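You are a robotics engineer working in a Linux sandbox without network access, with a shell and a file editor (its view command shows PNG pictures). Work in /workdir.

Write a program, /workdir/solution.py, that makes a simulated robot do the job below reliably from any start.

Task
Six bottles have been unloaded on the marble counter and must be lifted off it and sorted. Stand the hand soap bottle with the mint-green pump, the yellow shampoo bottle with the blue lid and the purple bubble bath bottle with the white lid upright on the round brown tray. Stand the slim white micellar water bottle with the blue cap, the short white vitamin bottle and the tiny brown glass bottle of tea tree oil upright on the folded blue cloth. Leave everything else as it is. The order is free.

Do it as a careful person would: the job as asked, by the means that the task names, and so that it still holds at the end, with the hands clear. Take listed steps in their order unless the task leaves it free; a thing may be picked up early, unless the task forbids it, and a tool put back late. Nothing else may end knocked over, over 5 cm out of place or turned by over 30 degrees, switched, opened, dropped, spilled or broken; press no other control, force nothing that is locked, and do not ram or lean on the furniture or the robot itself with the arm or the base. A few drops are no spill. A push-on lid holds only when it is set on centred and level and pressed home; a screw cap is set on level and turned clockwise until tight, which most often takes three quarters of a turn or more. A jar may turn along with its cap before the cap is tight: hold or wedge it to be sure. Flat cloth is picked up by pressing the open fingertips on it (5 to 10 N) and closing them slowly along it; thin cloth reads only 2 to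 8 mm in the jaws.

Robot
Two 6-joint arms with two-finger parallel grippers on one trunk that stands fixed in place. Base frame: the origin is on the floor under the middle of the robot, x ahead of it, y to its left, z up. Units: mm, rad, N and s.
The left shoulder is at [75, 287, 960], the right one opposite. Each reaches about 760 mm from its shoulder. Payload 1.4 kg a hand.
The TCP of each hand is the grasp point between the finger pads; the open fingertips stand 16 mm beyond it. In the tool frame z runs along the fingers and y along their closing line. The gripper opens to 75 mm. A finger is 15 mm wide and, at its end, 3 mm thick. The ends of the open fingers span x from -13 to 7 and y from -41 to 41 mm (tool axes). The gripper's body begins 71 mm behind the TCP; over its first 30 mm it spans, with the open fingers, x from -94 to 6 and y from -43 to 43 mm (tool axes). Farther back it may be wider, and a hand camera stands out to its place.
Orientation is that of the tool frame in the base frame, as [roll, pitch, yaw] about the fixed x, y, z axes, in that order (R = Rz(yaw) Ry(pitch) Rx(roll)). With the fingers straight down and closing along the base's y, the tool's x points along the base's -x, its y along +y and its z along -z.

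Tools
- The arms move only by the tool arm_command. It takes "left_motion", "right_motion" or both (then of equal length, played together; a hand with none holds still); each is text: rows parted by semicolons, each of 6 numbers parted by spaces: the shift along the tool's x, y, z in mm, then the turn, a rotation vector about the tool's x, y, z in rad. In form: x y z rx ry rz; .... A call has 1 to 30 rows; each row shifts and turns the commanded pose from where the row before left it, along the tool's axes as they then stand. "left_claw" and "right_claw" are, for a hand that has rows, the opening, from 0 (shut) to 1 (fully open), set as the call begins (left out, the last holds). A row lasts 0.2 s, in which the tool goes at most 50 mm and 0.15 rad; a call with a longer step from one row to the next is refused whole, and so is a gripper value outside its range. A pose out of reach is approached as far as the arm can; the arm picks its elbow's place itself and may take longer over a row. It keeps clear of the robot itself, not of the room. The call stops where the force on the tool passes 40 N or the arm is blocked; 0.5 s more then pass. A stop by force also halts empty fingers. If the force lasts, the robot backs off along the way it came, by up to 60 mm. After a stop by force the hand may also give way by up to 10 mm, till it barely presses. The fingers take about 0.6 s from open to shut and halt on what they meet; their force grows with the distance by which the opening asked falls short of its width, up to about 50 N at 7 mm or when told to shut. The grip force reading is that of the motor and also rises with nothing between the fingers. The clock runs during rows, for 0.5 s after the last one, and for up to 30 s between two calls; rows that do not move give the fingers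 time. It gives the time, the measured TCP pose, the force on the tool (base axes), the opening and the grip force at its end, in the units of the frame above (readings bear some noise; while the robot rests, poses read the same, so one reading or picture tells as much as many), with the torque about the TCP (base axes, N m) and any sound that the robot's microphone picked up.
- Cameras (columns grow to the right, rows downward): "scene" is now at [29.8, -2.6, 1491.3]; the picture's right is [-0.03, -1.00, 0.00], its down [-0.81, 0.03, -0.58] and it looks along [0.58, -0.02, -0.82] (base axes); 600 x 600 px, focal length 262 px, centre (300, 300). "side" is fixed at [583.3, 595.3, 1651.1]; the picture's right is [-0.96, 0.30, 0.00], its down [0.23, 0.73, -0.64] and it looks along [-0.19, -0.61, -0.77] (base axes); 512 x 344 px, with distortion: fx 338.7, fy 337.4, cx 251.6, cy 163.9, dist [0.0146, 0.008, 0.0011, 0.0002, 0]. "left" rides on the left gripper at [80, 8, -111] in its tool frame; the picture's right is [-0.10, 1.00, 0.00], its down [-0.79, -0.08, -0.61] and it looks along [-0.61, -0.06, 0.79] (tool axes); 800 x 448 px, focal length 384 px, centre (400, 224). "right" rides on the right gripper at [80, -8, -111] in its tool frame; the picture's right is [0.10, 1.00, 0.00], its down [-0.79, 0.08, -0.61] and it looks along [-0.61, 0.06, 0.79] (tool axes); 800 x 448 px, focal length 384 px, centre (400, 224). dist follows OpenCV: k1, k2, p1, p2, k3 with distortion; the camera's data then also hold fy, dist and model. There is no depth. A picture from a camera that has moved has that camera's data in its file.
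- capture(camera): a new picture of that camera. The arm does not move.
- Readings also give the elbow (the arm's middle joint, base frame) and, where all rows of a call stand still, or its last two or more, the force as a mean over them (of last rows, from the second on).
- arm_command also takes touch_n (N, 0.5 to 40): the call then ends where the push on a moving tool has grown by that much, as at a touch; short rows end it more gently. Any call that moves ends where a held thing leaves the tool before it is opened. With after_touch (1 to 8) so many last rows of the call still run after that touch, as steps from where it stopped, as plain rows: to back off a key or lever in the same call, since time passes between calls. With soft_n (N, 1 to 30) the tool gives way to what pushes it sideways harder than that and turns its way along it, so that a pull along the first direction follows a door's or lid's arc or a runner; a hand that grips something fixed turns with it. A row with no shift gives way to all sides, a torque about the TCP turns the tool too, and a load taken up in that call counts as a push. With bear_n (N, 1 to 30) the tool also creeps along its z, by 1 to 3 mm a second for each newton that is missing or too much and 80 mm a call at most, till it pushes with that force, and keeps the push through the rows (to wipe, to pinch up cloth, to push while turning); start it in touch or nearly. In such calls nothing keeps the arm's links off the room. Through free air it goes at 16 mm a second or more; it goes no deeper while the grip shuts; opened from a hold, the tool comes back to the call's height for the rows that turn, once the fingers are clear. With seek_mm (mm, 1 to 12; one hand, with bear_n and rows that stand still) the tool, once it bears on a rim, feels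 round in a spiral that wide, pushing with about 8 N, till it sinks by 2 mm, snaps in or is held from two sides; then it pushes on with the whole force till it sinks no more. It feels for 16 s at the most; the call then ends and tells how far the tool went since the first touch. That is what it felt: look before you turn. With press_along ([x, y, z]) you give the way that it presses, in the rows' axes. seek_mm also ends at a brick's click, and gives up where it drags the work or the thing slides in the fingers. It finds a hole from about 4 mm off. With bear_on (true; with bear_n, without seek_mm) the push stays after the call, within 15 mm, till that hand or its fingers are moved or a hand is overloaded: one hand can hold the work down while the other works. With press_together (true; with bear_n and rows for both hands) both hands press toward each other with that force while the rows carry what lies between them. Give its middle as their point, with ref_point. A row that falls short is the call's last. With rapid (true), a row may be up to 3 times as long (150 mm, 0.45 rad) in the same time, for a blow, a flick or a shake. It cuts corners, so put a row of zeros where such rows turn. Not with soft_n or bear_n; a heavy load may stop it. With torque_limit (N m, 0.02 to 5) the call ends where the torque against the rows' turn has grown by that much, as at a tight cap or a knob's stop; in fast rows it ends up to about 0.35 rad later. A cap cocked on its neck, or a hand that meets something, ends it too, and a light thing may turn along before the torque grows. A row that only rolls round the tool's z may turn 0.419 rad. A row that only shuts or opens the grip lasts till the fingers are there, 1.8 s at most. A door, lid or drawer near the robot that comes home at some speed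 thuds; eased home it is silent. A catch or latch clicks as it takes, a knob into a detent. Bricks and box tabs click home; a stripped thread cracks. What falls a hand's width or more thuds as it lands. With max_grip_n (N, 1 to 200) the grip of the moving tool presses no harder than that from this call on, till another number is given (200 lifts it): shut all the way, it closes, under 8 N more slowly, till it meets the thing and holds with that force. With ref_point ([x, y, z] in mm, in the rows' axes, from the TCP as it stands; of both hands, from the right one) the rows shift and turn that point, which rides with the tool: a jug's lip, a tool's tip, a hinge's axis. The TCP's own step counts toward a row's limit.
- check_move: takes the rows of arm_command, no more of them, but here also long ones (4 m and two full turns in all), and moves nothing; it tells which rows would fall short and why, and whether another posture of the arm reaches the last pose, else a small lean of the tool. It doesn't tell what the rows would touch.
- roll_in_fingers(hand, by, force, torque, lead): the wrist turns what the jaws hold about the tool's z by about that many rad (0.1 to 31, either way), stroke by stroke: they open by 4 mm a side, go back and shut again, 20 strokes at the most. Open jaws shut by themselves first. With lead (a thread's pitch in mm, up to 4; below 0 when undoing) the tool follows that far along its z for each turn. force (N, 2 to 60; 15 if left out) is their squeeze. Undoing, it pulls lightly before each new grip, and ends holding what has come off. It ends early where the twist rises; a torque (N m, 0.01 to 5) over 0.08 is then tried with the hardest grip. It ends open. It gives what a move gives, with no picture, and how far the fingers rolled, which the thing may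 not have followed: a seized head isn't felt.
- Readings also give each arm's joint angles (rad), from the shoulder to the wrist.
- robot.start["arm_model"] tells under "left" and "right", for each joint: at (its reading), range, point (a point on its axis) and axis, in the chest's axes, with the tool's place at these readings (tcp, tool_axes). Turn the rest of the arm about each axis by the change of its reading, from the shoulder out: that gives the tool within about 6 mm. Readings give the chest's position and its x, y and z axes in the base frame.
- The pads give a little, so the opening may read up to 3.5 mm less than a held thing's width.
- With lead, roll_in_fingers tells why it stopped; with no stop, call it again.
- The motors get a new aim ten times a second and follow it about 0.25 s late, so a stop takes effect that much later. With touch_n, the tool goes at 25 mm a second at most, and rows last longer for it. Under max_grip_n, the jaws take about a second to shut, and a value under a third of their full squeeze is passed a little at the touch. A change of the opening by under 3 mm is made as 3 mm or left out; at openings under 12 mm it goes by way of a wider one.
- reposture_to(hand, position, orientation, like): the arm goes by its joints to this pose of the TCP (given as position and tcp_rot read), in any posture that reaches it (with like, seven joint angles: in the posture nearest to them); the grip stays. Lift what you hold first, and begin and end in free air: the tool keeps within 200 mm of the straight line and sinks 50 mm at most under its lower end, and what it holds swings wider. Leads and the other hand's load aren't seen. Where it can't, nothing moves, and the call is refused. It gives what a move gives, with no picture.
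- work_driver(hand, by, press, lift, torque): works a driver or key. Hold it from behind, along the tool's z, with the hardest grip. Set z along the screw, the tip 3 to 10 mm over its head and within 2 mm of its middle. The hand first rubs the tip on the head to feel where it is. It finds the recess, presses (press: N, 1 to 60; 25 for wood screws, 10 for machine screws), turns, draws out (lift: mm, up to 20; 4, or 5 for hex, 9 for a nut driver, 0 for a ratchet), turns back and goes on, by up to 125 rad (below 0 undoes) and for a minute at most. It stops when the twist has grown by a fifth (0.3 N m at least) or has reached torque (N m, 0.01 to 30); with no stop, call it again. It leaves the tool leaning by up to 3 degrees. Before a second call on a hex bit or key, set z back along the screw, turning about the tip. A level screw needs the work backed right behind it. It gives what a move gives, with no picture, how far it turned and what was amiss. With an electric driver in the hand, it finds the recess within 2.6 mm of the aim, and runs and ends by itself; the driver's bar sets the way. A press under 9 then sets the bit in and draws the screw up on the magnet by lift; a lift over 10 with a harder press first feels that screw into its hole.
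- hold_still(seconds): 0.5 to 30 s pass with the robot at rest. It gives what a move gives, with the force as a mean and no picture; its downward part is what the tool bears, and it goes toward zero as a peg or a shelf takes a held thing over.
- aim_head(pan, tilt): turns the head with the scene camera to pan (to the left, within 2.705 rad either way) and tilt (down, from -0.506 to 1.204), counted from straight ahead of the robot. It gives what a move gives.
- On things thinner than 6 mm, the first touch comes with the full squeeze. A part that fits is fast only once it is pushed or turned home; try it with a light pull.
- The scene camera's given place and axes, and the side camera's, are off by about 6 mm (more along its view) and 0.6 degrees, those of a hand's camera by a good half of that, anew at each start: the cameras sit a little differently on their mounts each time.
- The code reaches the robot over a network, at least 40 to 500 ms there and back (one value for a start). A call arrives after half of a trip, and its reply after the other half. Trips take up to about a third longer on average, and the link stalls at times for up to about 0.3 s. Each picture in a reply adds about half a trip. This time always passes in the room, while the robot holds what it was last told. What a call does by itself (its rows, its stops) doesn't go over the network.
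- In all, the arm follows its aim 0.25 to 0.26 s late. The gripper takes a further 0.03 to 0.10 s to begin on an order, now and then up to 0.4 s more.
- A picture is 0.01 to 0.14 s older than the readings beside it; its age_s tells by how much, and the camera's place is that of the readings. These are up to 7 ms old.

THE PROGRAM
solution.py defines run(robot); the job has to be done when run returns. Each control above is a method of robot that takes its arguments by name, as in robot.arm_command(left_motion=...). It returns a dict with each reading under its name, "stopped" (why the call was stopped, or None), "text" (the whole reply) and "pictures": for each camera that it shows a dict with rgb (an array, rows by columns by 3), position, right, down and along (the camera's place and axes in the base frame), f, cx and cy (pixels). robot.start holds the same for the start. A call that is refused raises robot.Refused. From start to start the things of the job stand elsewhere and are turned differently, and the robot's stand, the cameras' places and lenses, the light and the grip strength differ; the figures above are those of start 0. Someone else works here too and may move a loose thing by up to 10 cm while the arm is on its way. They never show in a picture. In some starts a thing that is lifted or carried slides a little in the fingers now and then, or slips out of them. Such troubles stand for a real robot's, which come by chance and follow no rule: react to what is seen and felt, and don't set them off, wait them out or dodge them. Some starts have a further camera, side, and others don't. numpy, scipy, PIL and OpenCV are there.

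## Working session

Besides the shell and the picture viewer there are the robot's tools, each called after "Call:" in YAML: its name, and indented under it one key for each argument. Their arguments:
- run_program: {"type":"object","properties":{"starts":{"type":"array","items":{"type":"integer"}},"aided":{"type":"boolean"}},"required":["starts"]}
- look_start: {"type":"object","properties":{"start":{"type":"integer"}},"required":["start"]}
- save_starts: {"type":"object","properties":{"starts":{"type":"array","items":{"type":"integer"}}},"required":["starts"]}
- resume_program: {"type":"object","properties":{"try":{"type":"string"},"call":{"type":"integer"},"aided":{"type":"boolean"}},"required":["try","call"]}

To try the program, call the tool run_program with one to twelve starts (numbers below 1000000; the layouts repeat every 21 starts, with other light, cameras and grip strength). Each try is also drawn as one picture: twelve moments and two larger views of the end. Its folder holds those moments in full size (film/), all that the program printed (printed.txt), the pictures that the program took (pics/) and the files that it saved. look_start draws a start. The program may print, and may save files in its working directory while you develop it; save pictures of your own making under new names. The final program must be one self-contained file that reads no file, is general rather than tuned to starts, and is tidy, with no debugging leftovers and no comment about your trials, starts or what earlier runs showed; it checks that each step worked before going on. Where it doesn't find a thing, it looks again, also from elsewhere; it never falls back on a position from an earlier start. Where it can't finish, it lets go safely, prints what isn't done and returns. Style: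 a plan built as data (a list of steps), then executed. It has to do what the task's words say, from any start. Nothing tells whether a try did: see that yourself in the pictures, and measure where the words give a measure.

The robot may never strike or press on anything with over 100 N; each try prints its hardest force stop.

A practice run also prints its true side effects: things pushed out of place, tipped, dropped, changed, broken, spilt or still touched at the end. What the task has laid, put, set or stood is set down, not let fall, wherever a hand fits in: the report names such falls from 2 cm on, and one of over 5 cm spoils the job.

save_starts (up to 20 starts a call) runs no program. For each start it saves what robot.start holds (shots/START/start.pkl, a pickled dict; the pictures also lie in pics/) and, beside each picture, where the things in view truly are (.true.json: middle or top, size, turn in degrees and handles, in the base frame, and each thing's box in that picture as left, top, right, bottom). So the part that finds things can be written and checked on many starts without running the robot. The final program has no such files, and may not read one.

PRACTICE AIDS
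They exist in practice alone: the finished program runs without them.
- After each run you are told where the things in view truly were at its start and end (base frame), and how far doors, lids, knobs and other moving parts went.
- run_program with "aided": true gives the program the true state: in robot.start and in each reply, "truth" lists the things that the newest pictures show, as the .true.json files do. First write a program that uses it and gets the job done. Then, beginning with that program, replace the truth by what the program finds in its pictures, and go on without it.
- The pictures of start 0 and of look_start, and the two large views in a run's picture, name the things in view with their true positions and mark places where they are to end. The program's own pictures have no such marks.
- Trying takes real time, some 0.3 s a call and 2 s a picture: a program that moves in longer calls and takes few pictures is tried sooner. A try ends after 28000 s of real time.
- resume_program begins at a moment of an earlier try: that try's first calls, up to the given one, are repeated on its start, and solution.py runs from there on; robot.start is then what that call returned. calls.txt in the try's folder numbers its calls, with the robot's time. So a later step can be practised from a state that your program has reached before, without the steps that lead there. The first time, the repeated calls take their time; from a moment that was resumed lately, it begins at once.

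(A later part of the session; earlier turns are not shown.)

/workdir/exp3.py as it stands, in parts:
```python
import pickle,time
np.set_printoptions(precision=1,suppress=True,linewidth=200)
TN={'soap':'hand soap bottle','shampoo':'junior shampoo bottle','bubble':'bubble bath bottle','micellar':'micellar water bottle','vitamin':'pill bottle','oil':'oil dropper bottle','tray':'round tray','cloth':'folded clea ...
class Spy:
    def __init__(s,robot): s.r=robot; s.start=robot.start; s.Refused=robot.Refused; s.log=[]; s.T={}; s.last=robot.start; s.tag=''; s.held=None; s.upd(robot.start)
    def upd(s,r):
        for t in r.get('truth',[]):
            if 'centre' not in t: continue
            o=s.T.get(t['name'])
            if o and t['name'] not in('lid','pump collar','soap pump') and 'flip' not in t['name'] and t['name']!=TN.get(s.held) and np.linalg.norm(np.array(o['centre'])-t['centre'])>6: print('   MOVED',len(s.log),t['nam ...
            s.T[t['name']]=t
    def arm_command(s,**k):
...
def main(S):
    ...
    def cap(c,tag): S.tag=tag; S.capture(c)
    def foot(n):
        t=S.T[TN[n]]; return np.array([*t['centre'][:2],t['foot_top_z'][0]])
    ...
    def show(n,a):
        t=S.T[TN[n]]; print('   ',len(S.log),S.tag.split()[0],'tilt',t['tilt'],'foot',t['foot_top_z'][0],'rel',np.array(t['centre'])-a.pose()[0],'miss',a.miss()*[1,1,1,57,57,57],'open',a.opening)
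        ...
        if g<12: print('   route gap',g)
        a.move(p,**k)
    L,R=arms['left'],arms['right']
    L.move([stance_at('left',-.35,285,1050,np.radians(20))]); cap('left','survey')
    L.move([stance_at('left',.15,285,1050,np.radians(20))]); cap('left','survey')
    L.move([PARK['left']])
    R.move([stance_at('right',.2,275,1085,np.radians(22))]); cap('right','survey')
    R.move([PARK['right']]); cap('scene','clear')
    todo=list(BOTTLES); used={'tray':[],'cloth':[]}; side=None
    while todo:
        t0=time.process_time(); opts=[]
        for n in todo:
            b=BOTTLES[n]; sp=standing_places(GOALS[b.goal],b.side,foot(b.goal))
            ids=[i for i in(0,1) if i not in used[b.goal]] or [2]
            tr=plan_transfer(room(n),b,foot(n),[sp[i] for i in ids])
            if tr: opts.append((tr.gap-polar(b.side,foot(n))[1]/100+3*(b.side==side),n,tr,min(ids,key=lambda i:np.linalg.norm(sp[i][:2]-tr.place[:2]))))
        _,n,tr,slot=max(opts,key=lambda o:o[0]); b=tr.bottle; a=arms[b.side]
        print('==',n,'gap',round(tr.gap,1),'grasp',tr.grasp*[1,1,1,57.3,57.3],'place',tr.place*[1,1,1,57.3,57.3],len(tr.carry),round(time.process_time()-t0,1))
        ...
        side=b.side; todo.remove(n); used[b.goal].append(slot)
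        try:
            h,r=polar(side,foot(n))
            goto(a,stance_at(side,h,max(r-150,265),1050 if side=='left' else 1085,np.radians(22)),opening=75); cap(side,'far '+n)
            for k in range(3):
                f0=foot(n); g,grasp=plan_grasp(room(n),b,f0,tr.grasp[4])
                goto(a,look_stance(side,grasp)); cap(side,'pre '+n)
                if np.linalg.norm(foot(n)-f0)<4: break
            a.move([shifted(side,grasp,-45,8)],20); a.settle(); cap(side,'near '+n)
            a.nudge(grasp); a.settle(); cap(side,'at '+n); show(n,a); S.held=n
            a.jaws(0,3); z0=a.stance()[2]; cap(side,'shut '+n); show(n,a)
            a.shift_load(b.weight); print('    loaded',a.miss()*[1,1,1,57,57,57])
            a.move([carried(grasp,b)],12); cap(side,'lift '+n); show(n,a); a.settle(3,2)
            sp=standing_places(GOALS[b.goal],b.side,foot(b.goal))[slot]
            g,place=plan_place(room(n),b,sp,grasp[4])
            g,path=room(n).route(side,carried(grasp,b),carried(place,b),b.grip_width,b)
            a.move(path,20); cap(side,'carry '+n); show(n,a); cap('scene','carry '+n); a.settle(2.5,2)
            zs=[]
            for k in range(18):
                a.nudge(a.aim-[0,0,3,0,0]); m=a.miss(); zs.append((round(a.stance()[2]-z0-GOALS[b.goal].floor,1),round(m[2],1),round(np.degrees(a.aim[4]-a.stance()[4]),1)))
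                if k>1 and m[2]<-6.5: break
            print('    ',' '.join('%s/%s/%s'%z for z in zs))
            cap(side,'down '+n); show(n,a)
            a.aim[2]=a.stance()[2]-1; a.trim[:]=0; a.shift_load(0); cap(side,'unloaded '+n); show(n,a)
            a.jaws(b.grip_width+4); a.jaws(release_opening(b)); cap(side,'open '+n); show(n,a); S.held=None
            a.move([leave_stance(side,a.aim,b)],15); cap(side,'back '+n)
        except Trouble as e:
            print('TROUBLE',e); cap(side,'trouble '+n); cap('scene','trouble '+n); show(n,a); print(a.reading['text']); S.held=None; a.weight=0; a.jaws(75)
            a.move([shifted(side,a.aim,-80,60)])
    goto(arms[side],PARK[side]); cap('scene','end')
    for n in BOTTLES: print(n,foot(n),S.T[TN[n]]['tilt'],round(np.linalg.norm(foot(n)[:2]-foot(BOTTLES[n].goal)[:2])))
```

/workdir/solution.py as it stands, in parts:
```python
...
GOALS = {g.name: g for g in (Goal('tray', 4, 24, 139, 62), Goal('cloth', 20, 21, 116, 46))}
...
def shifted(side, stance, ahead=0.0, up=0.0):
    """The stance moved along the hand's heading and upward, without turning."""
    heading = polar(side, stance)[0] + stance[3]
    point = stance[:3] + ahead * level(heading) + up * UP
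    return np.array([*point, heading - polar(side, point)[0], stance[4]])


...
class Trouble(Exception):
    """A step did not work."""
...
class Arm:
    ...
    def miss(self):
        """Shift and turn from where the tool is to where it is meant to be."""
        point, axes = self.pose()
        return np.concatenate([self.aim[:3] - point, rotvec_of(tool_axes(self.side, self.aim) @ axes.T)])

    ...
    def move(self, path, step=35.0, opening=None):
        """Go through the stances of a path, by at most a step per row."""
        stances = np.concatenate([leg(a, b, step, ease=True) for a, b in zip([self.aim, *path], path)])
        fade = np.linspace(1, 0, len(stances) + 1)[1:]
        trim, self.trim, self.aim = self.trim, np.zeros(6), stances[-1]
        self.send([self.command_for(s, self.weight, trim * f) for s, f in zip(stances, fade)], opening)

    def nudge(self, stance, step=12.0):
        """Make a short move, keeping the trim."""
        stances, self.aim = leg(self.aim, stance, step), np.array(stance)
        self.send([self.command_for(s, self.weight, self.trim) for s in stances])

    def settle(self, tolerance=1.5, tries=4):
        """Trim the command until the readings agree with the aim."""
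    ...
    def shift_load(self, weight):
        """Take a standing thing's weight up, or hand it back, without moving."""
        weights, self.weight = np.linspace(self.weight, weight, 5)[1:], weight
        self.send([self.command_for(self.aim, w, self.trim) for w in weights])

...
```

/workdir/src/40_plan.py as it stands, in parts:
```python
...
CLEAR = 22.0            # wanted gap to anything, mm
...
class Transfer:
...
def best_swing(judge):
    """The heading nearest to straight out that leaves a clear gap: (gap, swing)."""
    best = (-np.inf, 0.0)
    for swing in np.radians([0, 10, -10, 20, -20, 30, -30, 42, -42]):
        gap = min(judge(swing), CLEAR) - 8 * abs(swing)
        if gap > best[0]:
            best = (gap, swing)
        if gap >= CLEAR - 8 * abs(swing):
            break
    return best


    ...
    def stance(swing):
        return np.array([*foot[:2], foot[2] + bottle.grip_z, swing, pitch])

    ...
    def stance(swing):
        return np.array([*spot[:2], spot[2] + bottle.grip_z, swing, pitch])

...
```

View /workdir/v/a.png

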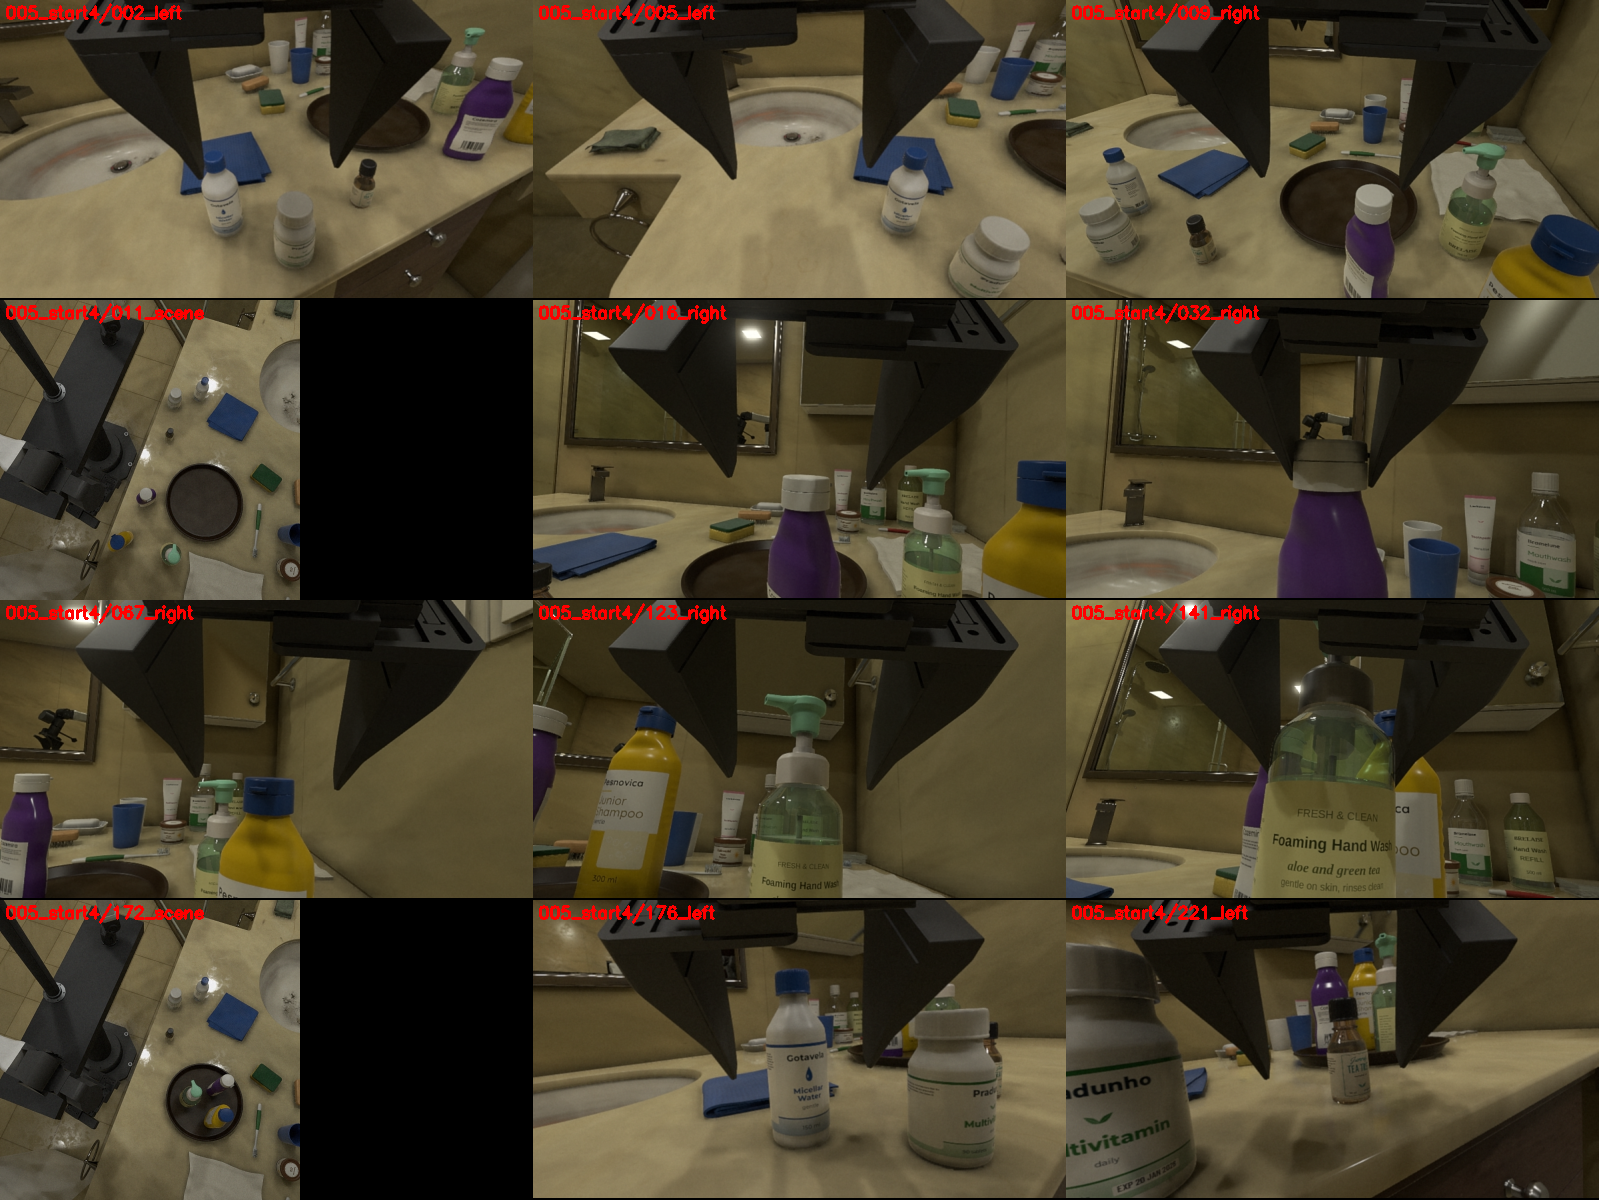

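```bash
cd /workdir && python3 - <<'E'
s=open('exp3.py').read()
s=s.replace("import pickle,time\n","import pickle,time\n_out=open('out.txt','w')\ndef print(*a): _out.write(' '.join(str(x) for x in a)+'\\n'); _out.flush()\n")
s=s.replace("            if 'centre' not in t: continue\n","""            if 'centre' not in t:
                if 'top' not in t or t['name']!='round tray': continue
                t=dict(t,centre=[*t['top'][:2],812.],foot_top_z=[800.,824.])
""")
s=s.replace("""            for k in range(18):
                a.nudge(a.aim-[0,0,3,0,0]); m=a.miss(); zs.append((round(a.stance()[2]-z0-GOALS[b.goal].floor,1),round(m[2],1),round(np.degrees(a.aim[4]-a.stance()[4]),1)))
                if k>1 and m[2]<-6.5: break
""","""            cap(side,'over '+n); show(n,a)
            if not (a.opening>b.grip_width-12): raise Trouble('lost')
            zc=a.stance()[2]-(foot(n)[2]-800-GOALS[b.goal].floor)
            for k in range(18):
                left=a.stance()[2]-zc
                a.nudge(a.aim-[0,0,max(3,min(left*.5,10)),0,0]); m=a.miss(); zs.append((round(a.stance()[2]-zc,1),round(m[2],1),round(np.degrees(a.aim[4]-a.stance()[4]),1)))
                if k>1 and zs[-3][0]-zs[-1][0]<1 and zs[-1][0]<4 or k>3 and zs[-5][0]-zs[-1][0]<1.5: break
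""")
s=s.replace("a.aim[2]=a.stance()[2]-1; a.trim[:]=0; a.shift_load(0)","a.aim=a.stance(); a.aim[2]-=2; a.trim[:]=0; a.shift_load(0)")
s=s.replace("cap(side,'lift '+n); show(n,a); a.settle(3,2)","cap(side,'lift '+n); show(n,a)\n            if not (a.opening>b.grip_width-12): raise Trouble('lost')")
s=s.replace("""            a.move([shifted(side,a.aim,-80,60)])
""","""            a.move([shifted(side,a.aim,-80,60)]); cap(side,'after '+n); cap('scene','after '+n); show(n,a)
            if S.T[TN[n]]['tilt']<10 and fails<4: todo.append(n); used[b.goal].remove(slot); fails+=1
""")
s=s.replace("side=None\n","side=None; fails=0\n",1)
s=s.replace("cap(side,'at '+n); show(n,a); S.held=n","cap(side,'at '+n); show(n,a)\n            if np.linalg.norm(foot(n)-f0)>8: raise Trouble('moved late')\n            S.held=n")
s=s.replace("cap(side,'near '+n)\n","cap(side,'near '+n)\n            if np.linalg.norm(foot(n)-f0)>8: raise Trouble('moved near')\n")
s=s.replace("cap(side,'unloaded '+n); show(n,a)","pass").replace("cap(side,'down '+n); show(n,a)","pass").replace("cap(side,'carry '+n); show(n,a); cap('scene','carry '+n);","cap('scene','carry '+n);")
open('exp4.py','w').write(s)
s=open('src/40_plan.py').read()
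s=s.replace("gap = min(judge(swing), CLEAR) - 8 * abs(swing)","gap = min(judge(swing), CLEAR) - 14 * abs(swing)").replace("if gap >= CLEAR - 8 * abs(swing):","if gap >= CLEAR - 14 * abs(swing):")
open('src/40_plan.py','w').write(s)
E
cat src/[0-4]*.py exp4.py > solution.py; python3 -c "import ast;ast.parse(open('solution.py').read())"
```

```text
(no output)
```

Call:
run_program:
  starts: [2,3,5,6,7,8,9,10,11,12]
  aided: true

```text
start 2: the program ran to its end; ended at 257 s after 222 calls; force stops 0; side effects: none; picture: runs/006_start2/film.png
truly, at the start (base frame, mm): hand soap bottle middle [570.0, -350.0, 867.0], turned -90.0 degrees; round tray top [630.0, -140.0, 804.0], turned -90.0 degrees; junior shampoo bottle middle [383.0, -238.0, 897.0], turned 13.0 degrees; bubble bath bottle middle [406.0, -50.0, 888.0], turned 178.0 degrees; oil dropper bottle middle [430.0, 50.0, 840.0], turned -90.0 degrees; folded cleaning cloth middle [624.0, 144.0, 810.0], turned 18.0 degrees; pill bottle middle [400.0, 167.0, 848.0], turned 86.0 degrees; micellar water bottle middle [448.0, 279.0, 866.0], turned -138.0 degrees; lid middle [400.0, 167.0, 890.0], turned 86.0 degrees; lid middle [430.0, 50.0, 874.0], turned -90.0 degrees; lid middle [448.0, 279.0, 927.0], turned -138.0 degrees; bubble bath bottle flip lid middle [406.0, -50.0, 980.0], turned to -0.0 degrees (shut 0.0, open 150.0); junior shampoo bottle flip lid middle [383.0, -238.0, 1000.0], turned to -0.0 degrees (shut 0.0, open 150.0); basin downlight switch middle [440.0, -598.0, 1200.0], turned to 5.0 degrees (shut -5.0, open 5.0); soap pump middle [569.0, -348.0, 976.0], slid to -0.0 (shut 0.0, open 12.0); pump collar middle [570.0, -350.0, 879.0], turned -90.0 degrees
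truly, at the end (base frame, mm): hand soap bottle middle [572.0, -153.0, 871.0], turned -62.0 degrees; round tray top [630.0, -140.0, 804.0], turned -90.0 degrees; junior shampoo bottle middle [643.0, -80.0, 901.0], turned 23.0 degrees; bubble bath bottle middle [673.0, -168.0, 892.0], turned 153.0 degrees; oil dropper bottle middle [639.0, 93.0, 860.0], turned -64.0 degrees; folded cleaning cloth middle [628.0, 143.0, 810.0], turned 18.0 degrees; pill bottle middle [583.0, 149.0, 868.0], turned 101.0 degrees; micellar water bottle middle [663.0, 173.0, 887.0], turned -146.0 degrees; soap pump middle [571.0, -152.0, 980.0], slid to -0.0 (shut 0.0, open 12.0); basin downlight switch middle [440.0, -598.0, 1200.0], turned to 5.0 degrees (shut -5.0, open 5.0); pump collar middle [572.0, -153.0, 883.0], turned -62.0 degrees; bubble bath bottle flip lid middle [673.0, -168.0, 984.0], turned to -0.0 degrees (shut 0.0, open 150.0); junior shampoo bottle flip lid middle [643.0, -80.0, 1004.0], turned to -0.0 degrees (shut 0.0, open 150.0); right towel ring middle [298.0, -490.0, 657.0], turned to 0.0 degrees (shut 0.0, open 90.0)
truly, parts that move: bubble bath bottle flip lid turns from 0 (shut) to 150 (open) degrees: -0 at the start, -0 to -0 on the way, -0 at the end; junior shampoo bottle flip lid turns from 0 (shut) to 150 (open) degrees: -0 at the start, -0 to 0.2 on the way, -0 at the end; basin downlight switch turns from -5 (shut) to 5 (open) degrees: 5 at the start, 5 to 5 on the way, 5 at the end; soap pump slides from 0 (shut) to 12 (open) mm: -0 at the start, -0 to 0.1 on the way, -0 at the end; right towel ring turns from 0 (shut) to 90 (open) degrees: 0 at the start, 0 to 0 on the way, 0 at the end; top drawer unit drawer slides from 0 (shut) to 333 (open)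 mm: 0 at the start, 0 to 0 on the way, 0 at the end

start 3: the program ran to its end; ended at 290 s after 264 calls; force stops 0; side effects: shampoo bottle tipped; tray was pushed out of place; picture: runs/006_start3/film.png
truly, at the start (base frame, mm): hand soap bottle middle [620.0, -300.0, 867.0], turned -90.0 degrees; round tray top [680.0, -90.0, 804.0], turned -90.0 degrees; junior shampoo bottle middle [535.0, -334.0, 897.0], turned -93.0 degrees; bubble bath bottle middle [456.0, -77.0, 888.0], turned -64.0 degrees; oil dropper bottle middle [480.0, 100.0, 840.0], turned -90.0 degrees; folded cleaning cloth middle [689.0, 177.0, 810.0], turned 7.0 degrees; pill bottle middle [475.0, 217.0, 848.0], turned 93.0 degrees; micellar water bottle middle [603.0, 482.0, 866.0], turned 71.0 degrees; lid middle [475.0, 217.0, 890.0], turned 93.0 degrees; lid middle [480.0, 100.0, 874.0], turned -90.0 degrees; room lights switch middle [404.0, -548.0, 1200.0], turned to 5.0 degrees (shut -5.0, open 5.0); bubble bath bottle flip lid middle [456.0, -77.0, 980.0], turned to -0.0 degrees (shut 0.0, open 150.0); junior shampoo bottle flip lid middle [535.0, -334.0, 1000.0], turned to -0.0 degrees (shut 0.0, open 150.0); basin downlight switch middle [490.0, -548.0, 1200.0], turned to 5.0 degrees (shut -5.0, open 5.0); right towel ring middle [348.0, -440.0, 657.0], turned to 0.0 degrees (shut 0.0, open 90.0); soap pump middle [619.0, -298.0, 976.0], slid to -0.0 (shut 0.0, open 12.0)
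truly, at the end (base frame, mm): hand soap bottle middle [591.0, -146.0, 867.0], turned -36.0 degrees; round tray top [789.0, -92.0, 804.0], turned -77.0 degrees; junior shampoo bottle middle [765.0, -157.0, 835.0], turned -89.0 degrees; bubble bath bottle middle [787.0, -43.0, 892.0], turned -60.0 degrees; oil dropper bottle middle [711.0, 126.0, 860.0], turned -61.0 degrees; folded cleaning cloth middle [696.0, 176.0, 810.0], turned 7.0 degrees; pill bottle middle [725.0, 207.0, 868.0], turned 98.0 degrees; micellar water bottle middle [654.0, 181.0, 887.0], turned 40.0 degrees; room lights switch middle [404.0, -548.0, 1200.0], turned to 5.0 degrees (shut -5.0, open 5.0); basin downlight switch middle [490.0, -548.0, 1200.0], turned to 5.0 degrees (shut -5.0, open 5.0); soap pump middle [589.0, -146.0, 976.0], slid to -0.0 (shut 0.0, open 12.0); pump collar middle [591.0, -146.0, 879.0], turned -36.0 degrees; right towel ring middle [348.0, -440.0, 657.0], turned to 0.0 degrees (shut 0.0, open 90.0); junior shampoo bottle flip lid middle [662.0, -159.0, 845.0], turned to -0.0 degrees (shut 0.0, open 150.0)
truly, parts that move: room lights switch turns from -5 (shut) to 5 (open) degrees: 5 at the start, 5 to 5 on the way, 5 at the end; bubble bath bottle flip lid turns from 0 (shut) to 150 (open) degrees: -0 at the start, -0 to -0 on the way, -0 at the end; junior shampoo bottle flip lid turns from 0 (shut) to 150 (open) degrees: -0 at the start, -0 to 0.3 on the way, -0 at the end; basin downlight switch turns from -5 (shut) to 5 (open) degrees: 5 at the start, 5 to 5 on the way, 5 at the end; right towel ring turns from 0 (shut) to 90 (open) degrees: 0 at the start, 0 to 0 on the way, 0 at the end; soap pump slides from 0 (shut) to 12 (open) mm: -0 at the start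, -0 to -0 on the way, -0 at the end; top drawer unit drawer slides from 0 (shut) to 333 (open) mm: 0 at the start, 0 to 0 on the way, 0 at the end

start 5: the program ran to its end; ended at 272 s after 213 calls; force stops 0; side effects: none; picture: runs/006_start5/film.png
truly, at the start (base frame, mm): hand soap bottle middle [570.0, -300.0, 867.0], turned -90.0 degrees; round tray top [630.0, -90.0, 804.0], turned -90.0 degrees; junior shampoo bottle middle [441.0, -279.0, 897.0], turned -19.0 degrees; bubble bath bottle middle [437.0, 27.0, 888.0], turned -77.0 degrees; oil dropper bottle middle [430.0, 100.0, 840.0], turned -90.0 degrees; folded cleaning cloth middle [627.0, 170.0, 810.0], turned -94.0 degrees; pill bottle middle [400.0, 177.0, 848.0], turned 49.0 degrees; micellar water bottle middle [569.0, 336.0, 866.0], turned 51.0 degrees; lid middle [400.0, 177.0, 890.0], turned 49.0 degrees; bubble bath bottle flip lid middle [437.0, 27.0, 980.0], turned to -0.0 degrees (shut 0.0, open 150.0); lid middle [430.0, 100.0, 874.0], turned -90.0 degrees; room lights switch middle [354.0, -548.0, 1200.0], turned to 5.0 degrees (shut -5.0, open 5.0); junior shampoo bottle flip lid middle [441.0, -279.0, 1000.0], turned to -0.0 degrees (shut 0.0, open 150.0); basin downlight switch middle [440.0, -548.0, 1200.0], turned to 5.0 degrees (shut -5.0, open 5.0); soap pump middle [569.0, -298.0, 976.0], slid to -0.0 (shut 0.0, open 12.0); lid middle [569.0, 336.0, 927.0], turned 51.0 degrees
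truly, at the end (base frame, mm): hand soap bottle middle [578.0, -113.0, 871.0], turned -70.0 degrees; round tray top [630.0, -90.0, 804.0], turned -90.0 degrees; junior shampoo bottle middle [646.0, -33.0, 901.0], turned 2.0 degrees; bubble bath bottle middle [681.0, -130.0, 892.0], turned -102.0 degrees; oil dropper bottle middle [593.0, 176.0, 860.0], turned -75.0 degrees; folded cleaning cloth middle [632.0, 169.0, 810.0], turned -92.0 degrees; pill bottle middle [647.0, 124.0, 868.0], turned 100.0 degrees; micellar water bottle middle [665.0, 202.0, 887.0], turned 38.0 degrees; room lights switch middle [354.0, -548.0, 1200.0], turned to 5.0 degrees (shut -5.0, open 5.0); basin downlight switch middle [440.0, -548.0, 1200.0], turned to 5.0 degrees (shut -5.0, open 5.0); soap pump middle [577.0, -112.0, 980.0], slid to -0.0 (shut 0.0, open 12.0); pump collar middle [578.0, -113.0, 883.0], turned -70.0 degrees; bubble bath bottle flip lid middle [680.0, -130.0, 984.0], turned to -0.0 degrees (shut 0.0, open 150.0); right towel ring middle [298.0, -440.0, 657.0], turned to 0.0 degrees (shut 0.0, open 90.0); junior shampoo bottle flip lid middle [646.0, -34.0, 1004.0], turned to -0.0 degrees (shut 0.0, open 150.0)
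truly, parts that move: bubble bath bottle flip lid turns from 0 (shut) to 150 (open) degrees: -0 at the start, -0 to -0 on the way, -0 at the end; room lights switch turns from -5 (shut) to 5 (open) degrees: 5 at the start, 5 to 5 on the way, 5 at the end; junior shampoo bottle flip lid turns from 0 (shut) to 150 (open) degrees: -0 at the start, -0 to -0 on the way, -0 at the end; basin downlight switch turns from -5 (shut) to 5 (open) degrees: 5 at the start, 5 to 5 on the way, 5 at the end; soap pump slides from 0 (shut) to 12 (open) mm: -0 at the start, -0 to -0 on the way, -0 at the end; right towel ring turns from 0 (shut) to 90 (open) degrees: 0 at the start, 0 to 0 on the way, 0 at the end; top drawer unit drawer slides from 0 (shut) to 333 (open) mm: 0 at the start, 0 to 0 on the way, 0 at the end

start 6: the program ran to its end; ended at 296 s after 215 calls; force stops 0; side effects: none; picture: runs/006_start6/film.png
truly, at the start (base frame, mm): hand soap bottle middle [570.0, -350.0, 867.0], turned -90.0 degrees; round tray top [630.0, -140.0, 804.0], turned -90.0 degrees; junior shampoo bottle middle [457.0, -337.0, 897.0], turned -141.0 degrees; bubble bath bottle middle [414.0, -170.0, 888.0], turned 161.0 degrees; oil dropper bottle middle [430.0, 50.0, 840.0], turned -90.0 degrees; folded cleaning cloth middle [626.0, 207.0, 810.0], turned 144.0 degrees; pill bottle middle [407.0, 233.0, 848.0], turned -31.0 degrees; micellar water bottle middle [497.0, 376.0, 866.0], turned 135.0 degrees; junior shampoo bottle flip lid middle [457.0, -337.0, 1000.0], turned to -0.0 degrees (shut 0.0, open 150.0); lid middle [407.0, 233.0, 890.0], turned -31.0 degrees; lid middle [430.0, 50.0, 874.0], turned -90.0 degrees; basin downlight switch middle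 [440.0, -598.0, 1200.0], turned to 5.0 degrees (shut -5.0, open 5.0); bubble bath bottle flip lid middle [414.0, -170.0, 980.0], turned to -0.0 degrees (shut 0.0, open 150.0); soap pump middle [569.0, -348.0, 976.0], slid to -0.0 (shut 0.0, open 12.0); pump collar middle [570.0, -350.0, 879.0], turned -90.0 degrees; right towel ring middle [298.0, -490.0, 657.0], turned to 0.0 degrees (shut 0.0, open 90.0)
truly, at the end (base frame, mm): hand soap bottle middle [575.0, -158.0, 871.0], turned -76.0 degrees; round tray top [630.0, -140.0, 804.0], turned -90.0 degrees; junior shampoo bottle middle [655.0, -196.0, 901.0], turned -118.0 degrees; bubble bath bottle middle [648.0, -82.0, 892.0], turned 156.0 degrees; oil dropper bottle middle [655.0, 162.0, 860.0], turned -68.0 degrees; folded cleaning cloth middle [632.0, 208.0, 810.0], turned 143.0 degrees; pill bottle middle [664.0, 239.0, 868.0], turned -16.0 degrees; micellar water bottle middle [587.0, 212.0, 887.0], turned 116.0 degrees; room lights switch middle [354.0, -598.0, 1200.0], turned to 5.0 degrees (shut -5.0, open 5.0); soap pump middle [575.0, -156.0, 980.0], slid to -0.0 (shut 0.0, open 12.0); basin downlight switch middle [440.0, -598.0, 1200.0], turned to 5.0 degrees (shut -5.0, open 5.0); pump collar middle [575.0, -158.0, 883.0], turned -76.0 degrees; junior shampoo bottle flip lid middle [655.0, -196.0, 1004.0], turned to -0.0 degrees (shut 0.0, open 150.0); lid middle [587.0, 212.0, 948.0], turned 116.0 degrees; bubble bath bottle flip lid middle [648.0, -81.0, 984.0], turned to -0.0 degrees (shut 0.0, open 150.0); right towel ring middle [298.0, -490.0, 657.0], turned to 0.0 degrees (shut 0.0, open 90.0)
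truly, parts that move: junior shampoo bottle flip lid turns from 0 (shut) to 150 (open) degrees: -0 at the start, -0 to 0.4 on the way, -0 at the end; basin downlight switch turns from -5 (shut) to 5 (open) degrees: 5 at the start, 5 to 5 on the way, 5 at the end; bubble bath bottle flip lid turns from 0 (shut) to 150 (open) degrees: -0 at the start, -0 to 0.2 on the way, -0 at the end; soap pump slides from 0 (shut) to 12 (open) mm: -0 at the start, -0 to -0 on the way, -0 at the end; right towel ring turns from 0 (shut) to 90 (open) degrees: 0 at the start, 0 to 0 on the way, 0 at the end; room lights switch turns from -5 (shut) to 5 (open) degrees: 5 at the start, 5 to 5 on the way, 5 at the end; top drawer unit drawer slides from 0 (shut) to 333 (open) mm: 0 at the start, 0 to 0 on the way, 0 at the end

start 7: the program ran to its end; ended at 246 s after 214 calls; force stops 0; side effects: none; picture: runs/006_start7/film.png
truly, at the start (base frame, mm): hand soap bottle middle [570.0, -400.0, 867.0], turned -90.0 degrees; round tray top [630.0, -190.0, 804.0], turned -90.0 degrees; junior shampoo bottle middle [445.0, -395.0, 897.0], turned -83.0 degrees; bubble bath bottle middle [414.0, -232.0, 888.0], turned -16.0 degrees; oil dropper bottle middle [430.0, 0.0, 840.0], turned -90.0 degrees; folded cleaning cloth middle [631.0, 79.0, 810.0], turned -86.0 degrees; pill bottle middle [401.0, 250.0, 848.0], turned -126.0 degrees; micellar water bottle middle [550.0, 290.0, 866.0], turned 92.0 degrees; junior shampoo bottle flip lid middle [445.0, -395.0, 1000.0], turned to -0.0 degrees (shut 0.0, open 150.0); lid middle [401.0, 250.0, 890.0], turned -126.0 degrees; lid middle [430.0, 0.0, 874.0], turned -90.0 degrees; room lights switch middle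 [354.0, -648.0, 1200.0], turned to 5.0 degrees (shut -5.0, open 5.0); bubble bath bottle flip lid middle [414.0, -232.0, 980.0], turned to -0.0 degrees (shut 0.0, open 150.0); basin downlight switch middle [440.0, -648.0, 1200.0], turned to 5.0 degrees (shut -5.0, open 5.0); soap pump middle [570.0, -398.0, 976.0], slid to -0.0 (shut 0.0, open 12.0); pump collar middle [570.0, -400.0, 879.0], turned -90.0 degrees
truly, at the end (base frame, mm): hand soap bottle middle [576.0, -198.0, 871.0], turned -73.0 degrees; round tray top [630.0, -190.0, 804.0], turned -90.0 degrees; junior shampoo bottle middle [671.0, -228.0, 901.0], turned -66.0 degrees; bubble bath bottle middle [654.0, -134.0, 892.0], turned -12.0 degrees; oil dropper bottle middle [676.0, 102.0, 860.0], turned -66.0 degrees; folded cleaning cloth middle [637.0, 77.0, 810.0], turned -88.0 degrees; pill bottle middle [648.0, 29.0, 868.0], turned -124.0 degrees; micellar water bottle middle [598.0, 91.0, 887.0], turned 72.0 degrees; soap pump middle [575.0, -196.0, 980.0], slid to -0.0 (shut 0.0, open 12.0); pump collar middle [576.0, -198.0, 883.0], turned -73.0 degrees; room lights switch middle [354.0, -648.0, 1200.0], turned to 5.0 degrees (shut -5.0, open 5.0); basin downlight switch middle [440.0, -648.0, 1200.0], turned to 5.0 degrees (shut -5.0, open 5.0); junior shampoo bottle flip lid middle [670.0, -229.0, 1004.0], turned to -0.0 degrees (shut 0.0, open 150.0); bubble bath bottle flip lid middle [654.0, -134.0, 984.0], turned to -0.0 degrees (shut 0.0, open 150.0); round tray middle [630.0, -190.0, 812.0], turned -90.0 degrees
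truly, parts that move: junior shampoo bottle flip lid turns from 0 (shut) to 150 (open) degrees: -0 at the start, -0 to 0.1 on the way, -0 at the end; room lights switch turns from -5 (shut) to 5 (open) degrees: 5 at the start, 5 to 5 on the way, 5 at the end; bubble bath bottle flip lid turns from 0 (shut) to 150 (open) degrees: -0 at the start, -0 to -0 on the way, -0 at the end; basin downlight switch turns from -5 (shut) to 5 (open) degrees: 5 at the start, 5 to 5 on the way, 5 at the end; soap pump slides from 0 (shut) to 12 (open) mm: -0 at the start, -0 to -0 on the way, -0 at the end; top drawer unit drawer slides from 0 (shut) to 333 (open) mm: 0 at the start, 0 to 0 on the way, 0 at the end

start 8: the program ran to its end; ended at 240 s after 214 calls; force stops 0; side effects: none; picture: runs/006_start8/film.png
truly, at the start (base frame, mm): hand soap bottle middle [570.0, -300.0, 867.0], turned -90.0 degrees; round tray top [630.0, -90.0, 804.0], turned -90.0 degrees; junior shampoo bottle middle [427.0, -215.0, 897.0], turned 37.0 degrees; bubble bath bottle middle [449.0, -13.0, 888.0], turned 103.0 degrees; oil dropper bottle middle [430.0, 100.0, 840.0], turned -90.0 degrees; folded cleaning cloth middle [645.0, 177.0, 810.0], turned 88.0 degrees; pill bottle middle [488.0, 139.0, 848.0], turned 179.0 degrees; micellar water bottle middle [417.0, 291.0, 866.0], turned -25.0 degrees; room lights switch middle [354.0, -548.0, 1200.0], turned to 5.0 degrees (shut -5.0, open 5.0); lid middle [430.0, 100.0, 874.0], turned -90.0 degrees; bubble bath bottle flip lid middle [449.0, -13.0, 980.0], turned to -0.0 degrees (shut 0.0, open 150.0); basin downlight switch middle [440.0, -548.0, 1200.0], turned to 5.0 degrees (shut -5.0, open 5.0);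 lid middle [417.0, 291.0, 927.0], turned -25.0 degrees; lid middle [488.0, 139.0, 890.0], turned 179.0 degrees; junior shampoo bottle flip lid middle [427.0, -215.0, 1000.0], turned to -0.0 degrees (shut 0.0, open 150.0); soap pump middle [569.0, -298.0, 976.0], slid to -0.0 (shut 0.0, open 12.0)
truly, at the end (base frame, mm): hand soap bottle middle [579.0, -109.0, 871.0], turned -70.0 degrees; round tray top [630.0, -90.0, 804.0], turned -90.0 degrees; junior shampoo bottle middle [644.0, -28.0, 901.0], turned 50.0 degrees; bubble bath bottle middle [684.0, -128.0, 892.0], turned 82.0 degrees; oil dropper bottle middle [666.0, 134.0, 860.0], turned -76.0 degrees; folded cleaning cloth middle [651.0, 177.0, 810.0], turned 88.0 degrees; pill bottle middle [612.0, 184.0, 868.0], turned -174.0 degrees; micellar water bottle middle [681.0, 213.0, 887.0], turned -28.0 degrees; room lights switch middle [354.0, -548.0, 1200.0], turned to 5.0 degrees (shut -5.0, open 5.0); basin downlight switch middle [440.0, -548.0, 1200.0], turned to 5.0 degrees (shut -5.0, open 5.0); soap pump middle [577.0, -108.0, 980.0], slid to -0.0 (shut 0.0, open 12.0); pump collar middle [579.0, -109.0, 883.0], turned -70.0 degrees; bubble bath bottle flip lid middle [684.0, -128.0, 984.0], turned to -0.0 degrees (shut 0.0, open 150.0); right towel ring middle [298.0, -440.0, 657.0], turned to 0.0 degrees (shut 0.0, open 90.0)
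truly, parts that move: room lights switch turns from -5 (shut) to 5 (open) degrees: 5 at the start, 5 to 5 on the way, 5 at the end; bubble bath bottle flip lid turns from 0 (shut) to 150 (open) degrees: -0 at the start, -0 to -0 on the way, -0 at the end; basin downlight switch turns from -5 (shut) to 5 (open) degrees: 5 at the start, 5 to 5 on the way, 5 at the end; junior shampoo bottle flip lid turns from 0 (shut) to 150 (open) degrees: -0 at the start, -0 to 0.2 on the way, -0 at the end; soap pump slides from 0 (shut) to 12 (open) mm: -0 at the start, -0 to -0 on the way, -0 at the end; right towel ring turns from 0 (shut) to 90 (open) degrees: 0 at the start, 0 to 0 on the way, 0 at the end; top drawer unit drawer slides from 0 (shut) to 333 (open) mm: 0 at the start, 0 to 0 on the way, 0 at the end

start 9: the program ran to its end; ended at 356 s after 242 calls; force stops 0; side effects: none; picture: runs/006_start9/film.png
truly, at the start (base frame, mm): hand soap bottle middle [620.0, -350.0, 867.0], turned -90.0 degrees; round tray top [680.0, -140.0, 804.0], turned -90.0 degrees; junior shampoo bottle middle [437.0, -304.0, 897.0], turned 149.0 degrees; bubble bath bottle middle [432.0, -47.0, 888.0], turned 177.0 degrees; oil dropper bottle middle [480.0, 50.0, 840.0], turned -90.0 degrees; folded cleaning cloth middle [659.0, 132.0, 810.0], turned -9.0 degrees; pill bottle middle [474.0, 209.0, 848.0], turned -155.0 degrees; micellar water bottle middle [623.0, 419.0, 866.0], turned 141.0 degrees; bubble bath bottle flip lid middle [432.0, -47.0, 980.0], turned to -0.0 degrees (shut 0.0, open 150.0); junior shampoo bottle flip lid middle [437.0, -304.0, 1000.0], turned to -0.0 degrees (shut 0.0, open 150.0); lid middle [480.0, 50.0, 874.0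], turned -90.0 degrees; lid middle [474.0, 209.0, 890.0], turned -155.0 degrees; basin downlight switch middle [490.0, -598.0, 1200.0], turned to 5.0 degrees (shut -5.0, open 5.0); right towel ring middle [348.0, -490.0, 657.0], turned to 0.0 degrees (shut 0.0, open 90.0); soap pump middle [619.0, -348.0, 976.0], slid to -0.0 (shut 0.0, open 12.0); pump collar middle [620.0, -350.0, 879.0], turned -90.0 degrees
truly, at the end (base frame, mm): hand soap bottle middle [627.0, -155.0, 871.0], turned -70.0 degrees; round tray top [680.0, -140.0, 804.0], turned -90.0 degrees; junior shampoo bottle middle [702.0, -76.0, 901.0], turned 166.0 degrees; bubble bath bottle middle [730.0, -180.0, 892.0], turned 152.0 degrees; oil dropper bottle middle [678.0, 81.0, 860.0], turned -78.0 degrees; folded cleaning cloth middle [664.0, 130.0, 810.0], turned -8.0 degrees; pill bottle middle [699.0, 158.0, 868.0], turned -153.0 degrees; micellar water bottle middle [627.0, 140.0, 887.0], turned 119.0 degrees; basin downlight switch middle [490.0, -598.0, 1200.0], turned to 5.0 degrees (shut -5.0, open 5.0); soap pump middle [626.0, -153.0, 980.0], slid to -0.0 (shut 0.0, open 12.0); pump collar middle [627.0, -155.0, 883.0], turned -70.0 degrees
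truly, parts that move: bubble bath bottle flip lid turns from 0 (shut) to 150 (open) degrees: -0 at the start, -0 to -0 on the way, -0 at the end; junior shampoo bottle flip lid turns from 0 (shut) to 150 (open) degrees: -0 at the start, -0 to -0 on the way, -0 at the end; basin downlight switch turns from -5 (shut) to 5 (open) degrees: 5 at the start, 5 to 5 on the way, 5 at the end; right towel ring turns from 0 (shut) to 90 (open) degrees: 0 at the start, 0 to 0 on the way, 0 at the end; soap pump slides from 0 (shut) to 12 (open) mm: -0 at the start, -0 to -0 on the way, -0 at the end; left linen cupboard door turns from 0 (shut) to 108 (open) degrees: 0 at the start, 0 to 0 on the way, 0 at the end; top drawer unit drawer slides from 0 (shut) to 333 (open) mm: 0 at the start, 0 to 0 on the way, 0 at the end

start 10: the program ran to its end; ended at 378 s after 241 calls; force stops 0; side effects: none; picture: runs/006_start10/film.png
truly, at the start (base frame, mm): hand soap bottle middle [620.0, -400.0, 867.0], turned -90.0 degrees; round tray top [680.0, -190.0, 804.0], turned -90.0 degrees; junior shampoo bottle middle [530.0, -443.0, 897.0], turned -111.0 degrees; bubble bath bottle middle [438.0, -145.0, 888.0], turned 105.0 degrees; oil dropper bottle middle [480.0, 0.0, 840.0], turned -90.0 degrees; folded cleaning cloth middle [685.0, 74.0, 810.0], turned -105.0 degrees; pill bottle middle [432.0, 176.0, 848.0], turned -117.0 degrees; micellar water bottle middle [574.0, 240.0, 866.0], turned -58.0 degrees; lid middle [432.0, 176.0, 890.0], turned -117.0 degrees; lid middle [574.0, 240.0, 927.0], turned -58.0 degrees; junior shampoo bottle flip lid middle [530.0, -443.0, 1000.0], turned to -0.0 degrees (shut 0.0, open 150.0); basin downlight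 switch middle [490.0, -648.0, 1200.0], turned to 5.0 degrees (shut -5.0, open 5.0); lid middle [480.0, 0.0, 874.0], turned -90.0 degrees; right towel ring middle [348.0, -540.0, 657.0], turned to 0.0 degrees (shut 0.0, open 90.0); soap pump middle [619.0, -398.0, 976.0], slid to -0.0 (shut 0.0, open 12.0); bubble bath bottle flip lid middle [438.0, -145.0, 980.0], turned to -0.0 degrees (shut 0.0, open 150.0)
truly, at the end (base frame, mm): hand soap bottle middle [627.0, -199.0, 871.0], turned -70.0 degrees; round tray top [680.0, -190.0, 804.0], turned -90.0 degrees; junior shampoo bottle middle [721.0, -238.0, 901.0], turned -93.0 degrees; bubble bath bottle middle [700.0, -131.0, 892.0], turned 97.0 degrees; oil dropper bottle middle [650.0, 87.0, 860.0], turned -72.0 degrees; folded cleaning cloth middle [688.0, 72.0, 810.0], turned -104.0 degrees; pill bottle middle [722.0, 102.0, 868.0], turned -115.0 degrees; micellar water bottle middle [699.0, 28.0, 887.0], turned -64.0 degrees; soap pump middle [626.0, -197.0, 980.0], slid to -0.0 (shut 0.0, open 12.0); pump collar middle [627.0, -199.0, 883.0], turned -70.0 degrees; basin downlight switch middle [490.0, -648.0, 1200.0], turned to 5.0 degrees (shut -5.0, open 5.0); junior shampoo bottle flip lid middle [721.0, -238.0, 1004.0], turned to -0.0 degrees (shut 0.0, open 150.0); bubble bath bottle flip lid middle [701.0, -131.0, 984.0], turned to -0.0 degrees (shut 0.0, open 150.0)
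truly, parts that move: junior shampoo bottle flip lid turns from 0 (shut) to 150 (open) degrees: -0 at the start, -0 to 0.5 on the way, -0 at the end; basin downlight switch turns from -5 (shut) to 5 (open) degrees: 5 at the start, 5 to 5 on the way, 5 at the end; right towel ring turns from 0 (shut) to 90 (open) degrees: 0 at the start, 0 to 0 on the way, 0 at the end; soap pump slides from 0 (shut) to 12 (open) mm: -0 at the start, -0 to -0 on the way, -0 at the end; bubble bath bottle flip lid turns from 0 (shut) to 150 (open) degrees: -0 at the start, -0 to 0.4 on the way, -0 at the end; top drawer unit drawer slides from 0 (shut) to 333 (open) mm: 0 at the start, 0 to 0 on the way, 0 at the end

start 11: the program ran to its end; ended at 238 s after 224 calls; force stops 0; side effects: none; picture: runs/006_start11/film.png
truly, at the start (base frame, mm): hand soap bottle middle [570.0, -350.0, 867.0], turned -90.0 degrees; round tray top [630.0, -140.0, 804.0], turned -90.0 degrees; junior shampoo bottle middle [404.0, -331.0, 897.0], turned 26.0 degrees; bubble bath bottle middle [432.0, -189.0, 888.0], turned 120.0 degrees; oil dropper bottle middle [430.0, 50.0, 840.0], turned -90.0 degrees; folded cleaning cloth middle [619.0, 151.0, 810.0], turned 50.0 degrees; pill bottle middle [471.0, 328.0, 848.0], turned 15.0 degrees; micellar water bottle middle [556.0, 367.0, 866.0], turned -46.0 degrees; junior shampoo bottle flip lid middle [404.0, -331.0, 1000.0], turned to -0.0 degrees (shut 0.0, open 150.0); lid middle [430.0, 50.0, 874.0], turned -90.0 degrees; basin downlight switch middle [440.0, -598.0, 1200.0], turned to 5.0 degrees (shut -5.0, open 5.0); soap pump middle [569.0, -348.0, 976.0], slid to -0.0 (shut 0.0, open 12.0); bubble bath bottle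 flip lid middle [432.0, -189.0, 980.0], turned to -0.0 degrees (shut 0.0, open 150.0); lid middle [471.0, 328.0, 890.0], turned 15.0 degrees; pump collar middle [570.0, -350.0, 879.0], turned -90.0 degrees; right towel ring middle [298.0, -490.0, 657.0], turned to 0.0 degrees (shut 0.0, open 90.0)
truly, at the end (base frame, mm): hand soap bottle middle [576.0, -154.0, 871.0], turned -69.0 degrees; round tray top [630.0, -140.0, 804.0], turned -90.0 degrees; junior shampoo bottle middle [676.0, -182.0, 901.0], turned 43.0 degrees; bubble bath bottle middle [651.0, -78.0, 892.0], turned 124.0 degrees; oil dropper bottle middle [640.0, 105.0, 860.0], turned -63.0 degrees; folded cleaning cloth middle [624.0, 149.0, 810.0], turned 51.0 degrees; pill bottle middle [656.0, 184.0, 868.0], turned 1.0 degrees; micellar water bottle middle [589.0, 162.0, 887.0], turned -68.0 degrees; basin downlight switch middle [440.0, -598.0, 1200.0], turned to 5.0 degrees (shut -5.0, open 5.0); soap pump middle [574.0, -153.0, 980.0], slid to -0.0 (shut 0.0, open 12.0); pump collar middle [576.0, -154.0, 883.0], turned -69.0 degrees; junior shampoo bottle flip lid middle [676.0, -182.0, 1004.0], turned to -0.0 degrees (shut 0.0, open 150.0); bubble bath bottle flip lid middle [651.0, -78.0, 984.0], turned to -0.0 degrees (shut 0.0, open 150.0); lid middle [589.0, 162.0, 948.0], turned -68.0 degrees
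truly, parts that move: junior shampoo bottle flip lid turns from 0 (shut) to 150 (open) degrees: -0 at the start, -0 to 0.3 on the way, -0 at the end; basin downlight switch turns from -5 (shut) to 5 (open) degrees: 5 at the start, 5 to 5 on the way, 5 at the end; soap pump slides from 0 (shut) to 12 (open) mm: -0 at the start, -0 to -0 on the way, -0 at the end; bubble bath bottle flip lid turns from 0 (shut) to 150 (open) degrees: -0 at the start, -0 to -0 on the way, -0 at the end; right towel ring turns from 0 (shut) to 90 (open) degrees: 0 at the start, 0 to 0 on the way, 0 at the end; top drawer unit drawer slides from 0 (shut) to 333 (open) mm: 0 at the start, 0 to 0 on the way, 0 at the end

start 12: the program ran to its end; ended at 272 s after 221 calls; force stops 0; side effects: none; picture: runs/006_start12/film.png
truly, at the start (base frame, mm): hand soap bottle middle [570.0, -350.0, 867.0], turned -90.0 degrees; round tray top [630.0, -140.0, 804.0], turned -90.0 degrees; junior shampoo bottle middle [392.0, -200.0, 897.0], turned 7.0 degrees; bubble bath bottle middle [389.0, -28.0, 888.0], turned -28.0 degrees; oil dropper bottle middle [430.0, 50.0, 840.0], turned -90.0 degrees; folded cleaning cloth middle [608.0, 139.0, 810.0], turned 117.0 degrees; pill bottle middle [408.0, 225.0, 848.0], turned -51.0 degrees; micellar water bottle middle [511.0, 422.0, 866.0], turned 131.0 degrees; lid middle [408.0, 225.0, 890.0], turned -51.0 degrees; bubble bath bottle flip lid middle [389.0, -28.0, 980.0], turned to -0.0 degrees (shut 0.0, open 150.0); lid middle [430.0, 50.0, 874.0], turned -90.0 degrees; junior shampoo bottle flip lid middle [392.0, -200.0, 1000.0], turned to -0.0 degrees (shut 0.0, open 150.0); soap pump middle [569.0, -348.0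, 976.0], slid to -0.0 (shut 0.0, open 12.0); pump collar middle [570.0, -350.0, 879.0], turned -90.0 degrees; lid middle [511.0, 422.0, 927.0], turned 131.0 degrees; right towel ring middle [298.0, -490.0, 657.0], turned to 0.0 degrees (shut 0.0, open 90.0)
truly, at the end (base frame, mm): hand soap bottle middle [578.0, -156.0, 871.0], turned -69.0 degrees; round tray top [630.0, -140.0, 804.0], turned -90.0 degrees; junior shampoo bottle middle [651.0, -84.0, 901.0], turned 12.0 degrees; bubble bath bottle middle [679.0, -181.0, 892.0], turned -57.0 degrees; oil dropper bottle middle [622.0, 89.0, 860.0], turned -55.0 degrees; folded cleaning cloth middle [611.0, 139.0, 810.0], turned 116.0 degrees; pill bottle middle [646.0, 171.0, 868.0], turned -36.0 degrees; micellar water bottle middle [570.0, 144.0, 887.0], turned 99.0 degrees; soap pump middle [576.0, -155.0, 980.0], slid to -0.0 (shut 0.0, open 12.0); pump collar middle [578.0, -156.0, 883.0], turned -69.0 degrees; bubble bath bottle flip lid middle [678.0, -181.0, 984.0], turned to -0.0 degrees (shut 0.0, open 150.0); junior shampoo bottle flip lid middle [652.0, -84.0, 1004.0], turned to -0.0 degrees (shut 0.0, open 150.0)
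truly, parts that move: bubble bath bottle flip lid turns from 0 (shut) to 150 (open) degrees: -0 at the start, -0 to 0.2 on the way, -0 at the end; junior shampoo bottle flip lid turns from 0 (shut) to 150 (open) degrees: -0 at the start, -0 to 0.2 on the way, -0 at the end; soap pump slides from 0 (shut) to 12 (open) mm: -0 at the start, -0 to -0 on the way, -0 at the end; right towel ring turns from 0 (shut) to 90 (open) degrees: 0 at the start, 0 to 0 on the way, 0 at the end; top drawer unit drawer slides from 0 (shut) to 333 (open) mm: 0 at the start, 0 to 0 on the way, 0 at the end; basin downlight switch turns from -5 (shut) to 5 (open) degrees: 5 at the start, 5 to 5 on the way, 5 at the end; room lights switch turns from -5 (shut) to 5 (open) degrees: 5 at the start, 5 to 5 on the way, 5 at the end; left towel ring turns from 0 (shut) to 90 (open) degrees: 0 at the start, 0 to 0 on the way, 0 at the end
```

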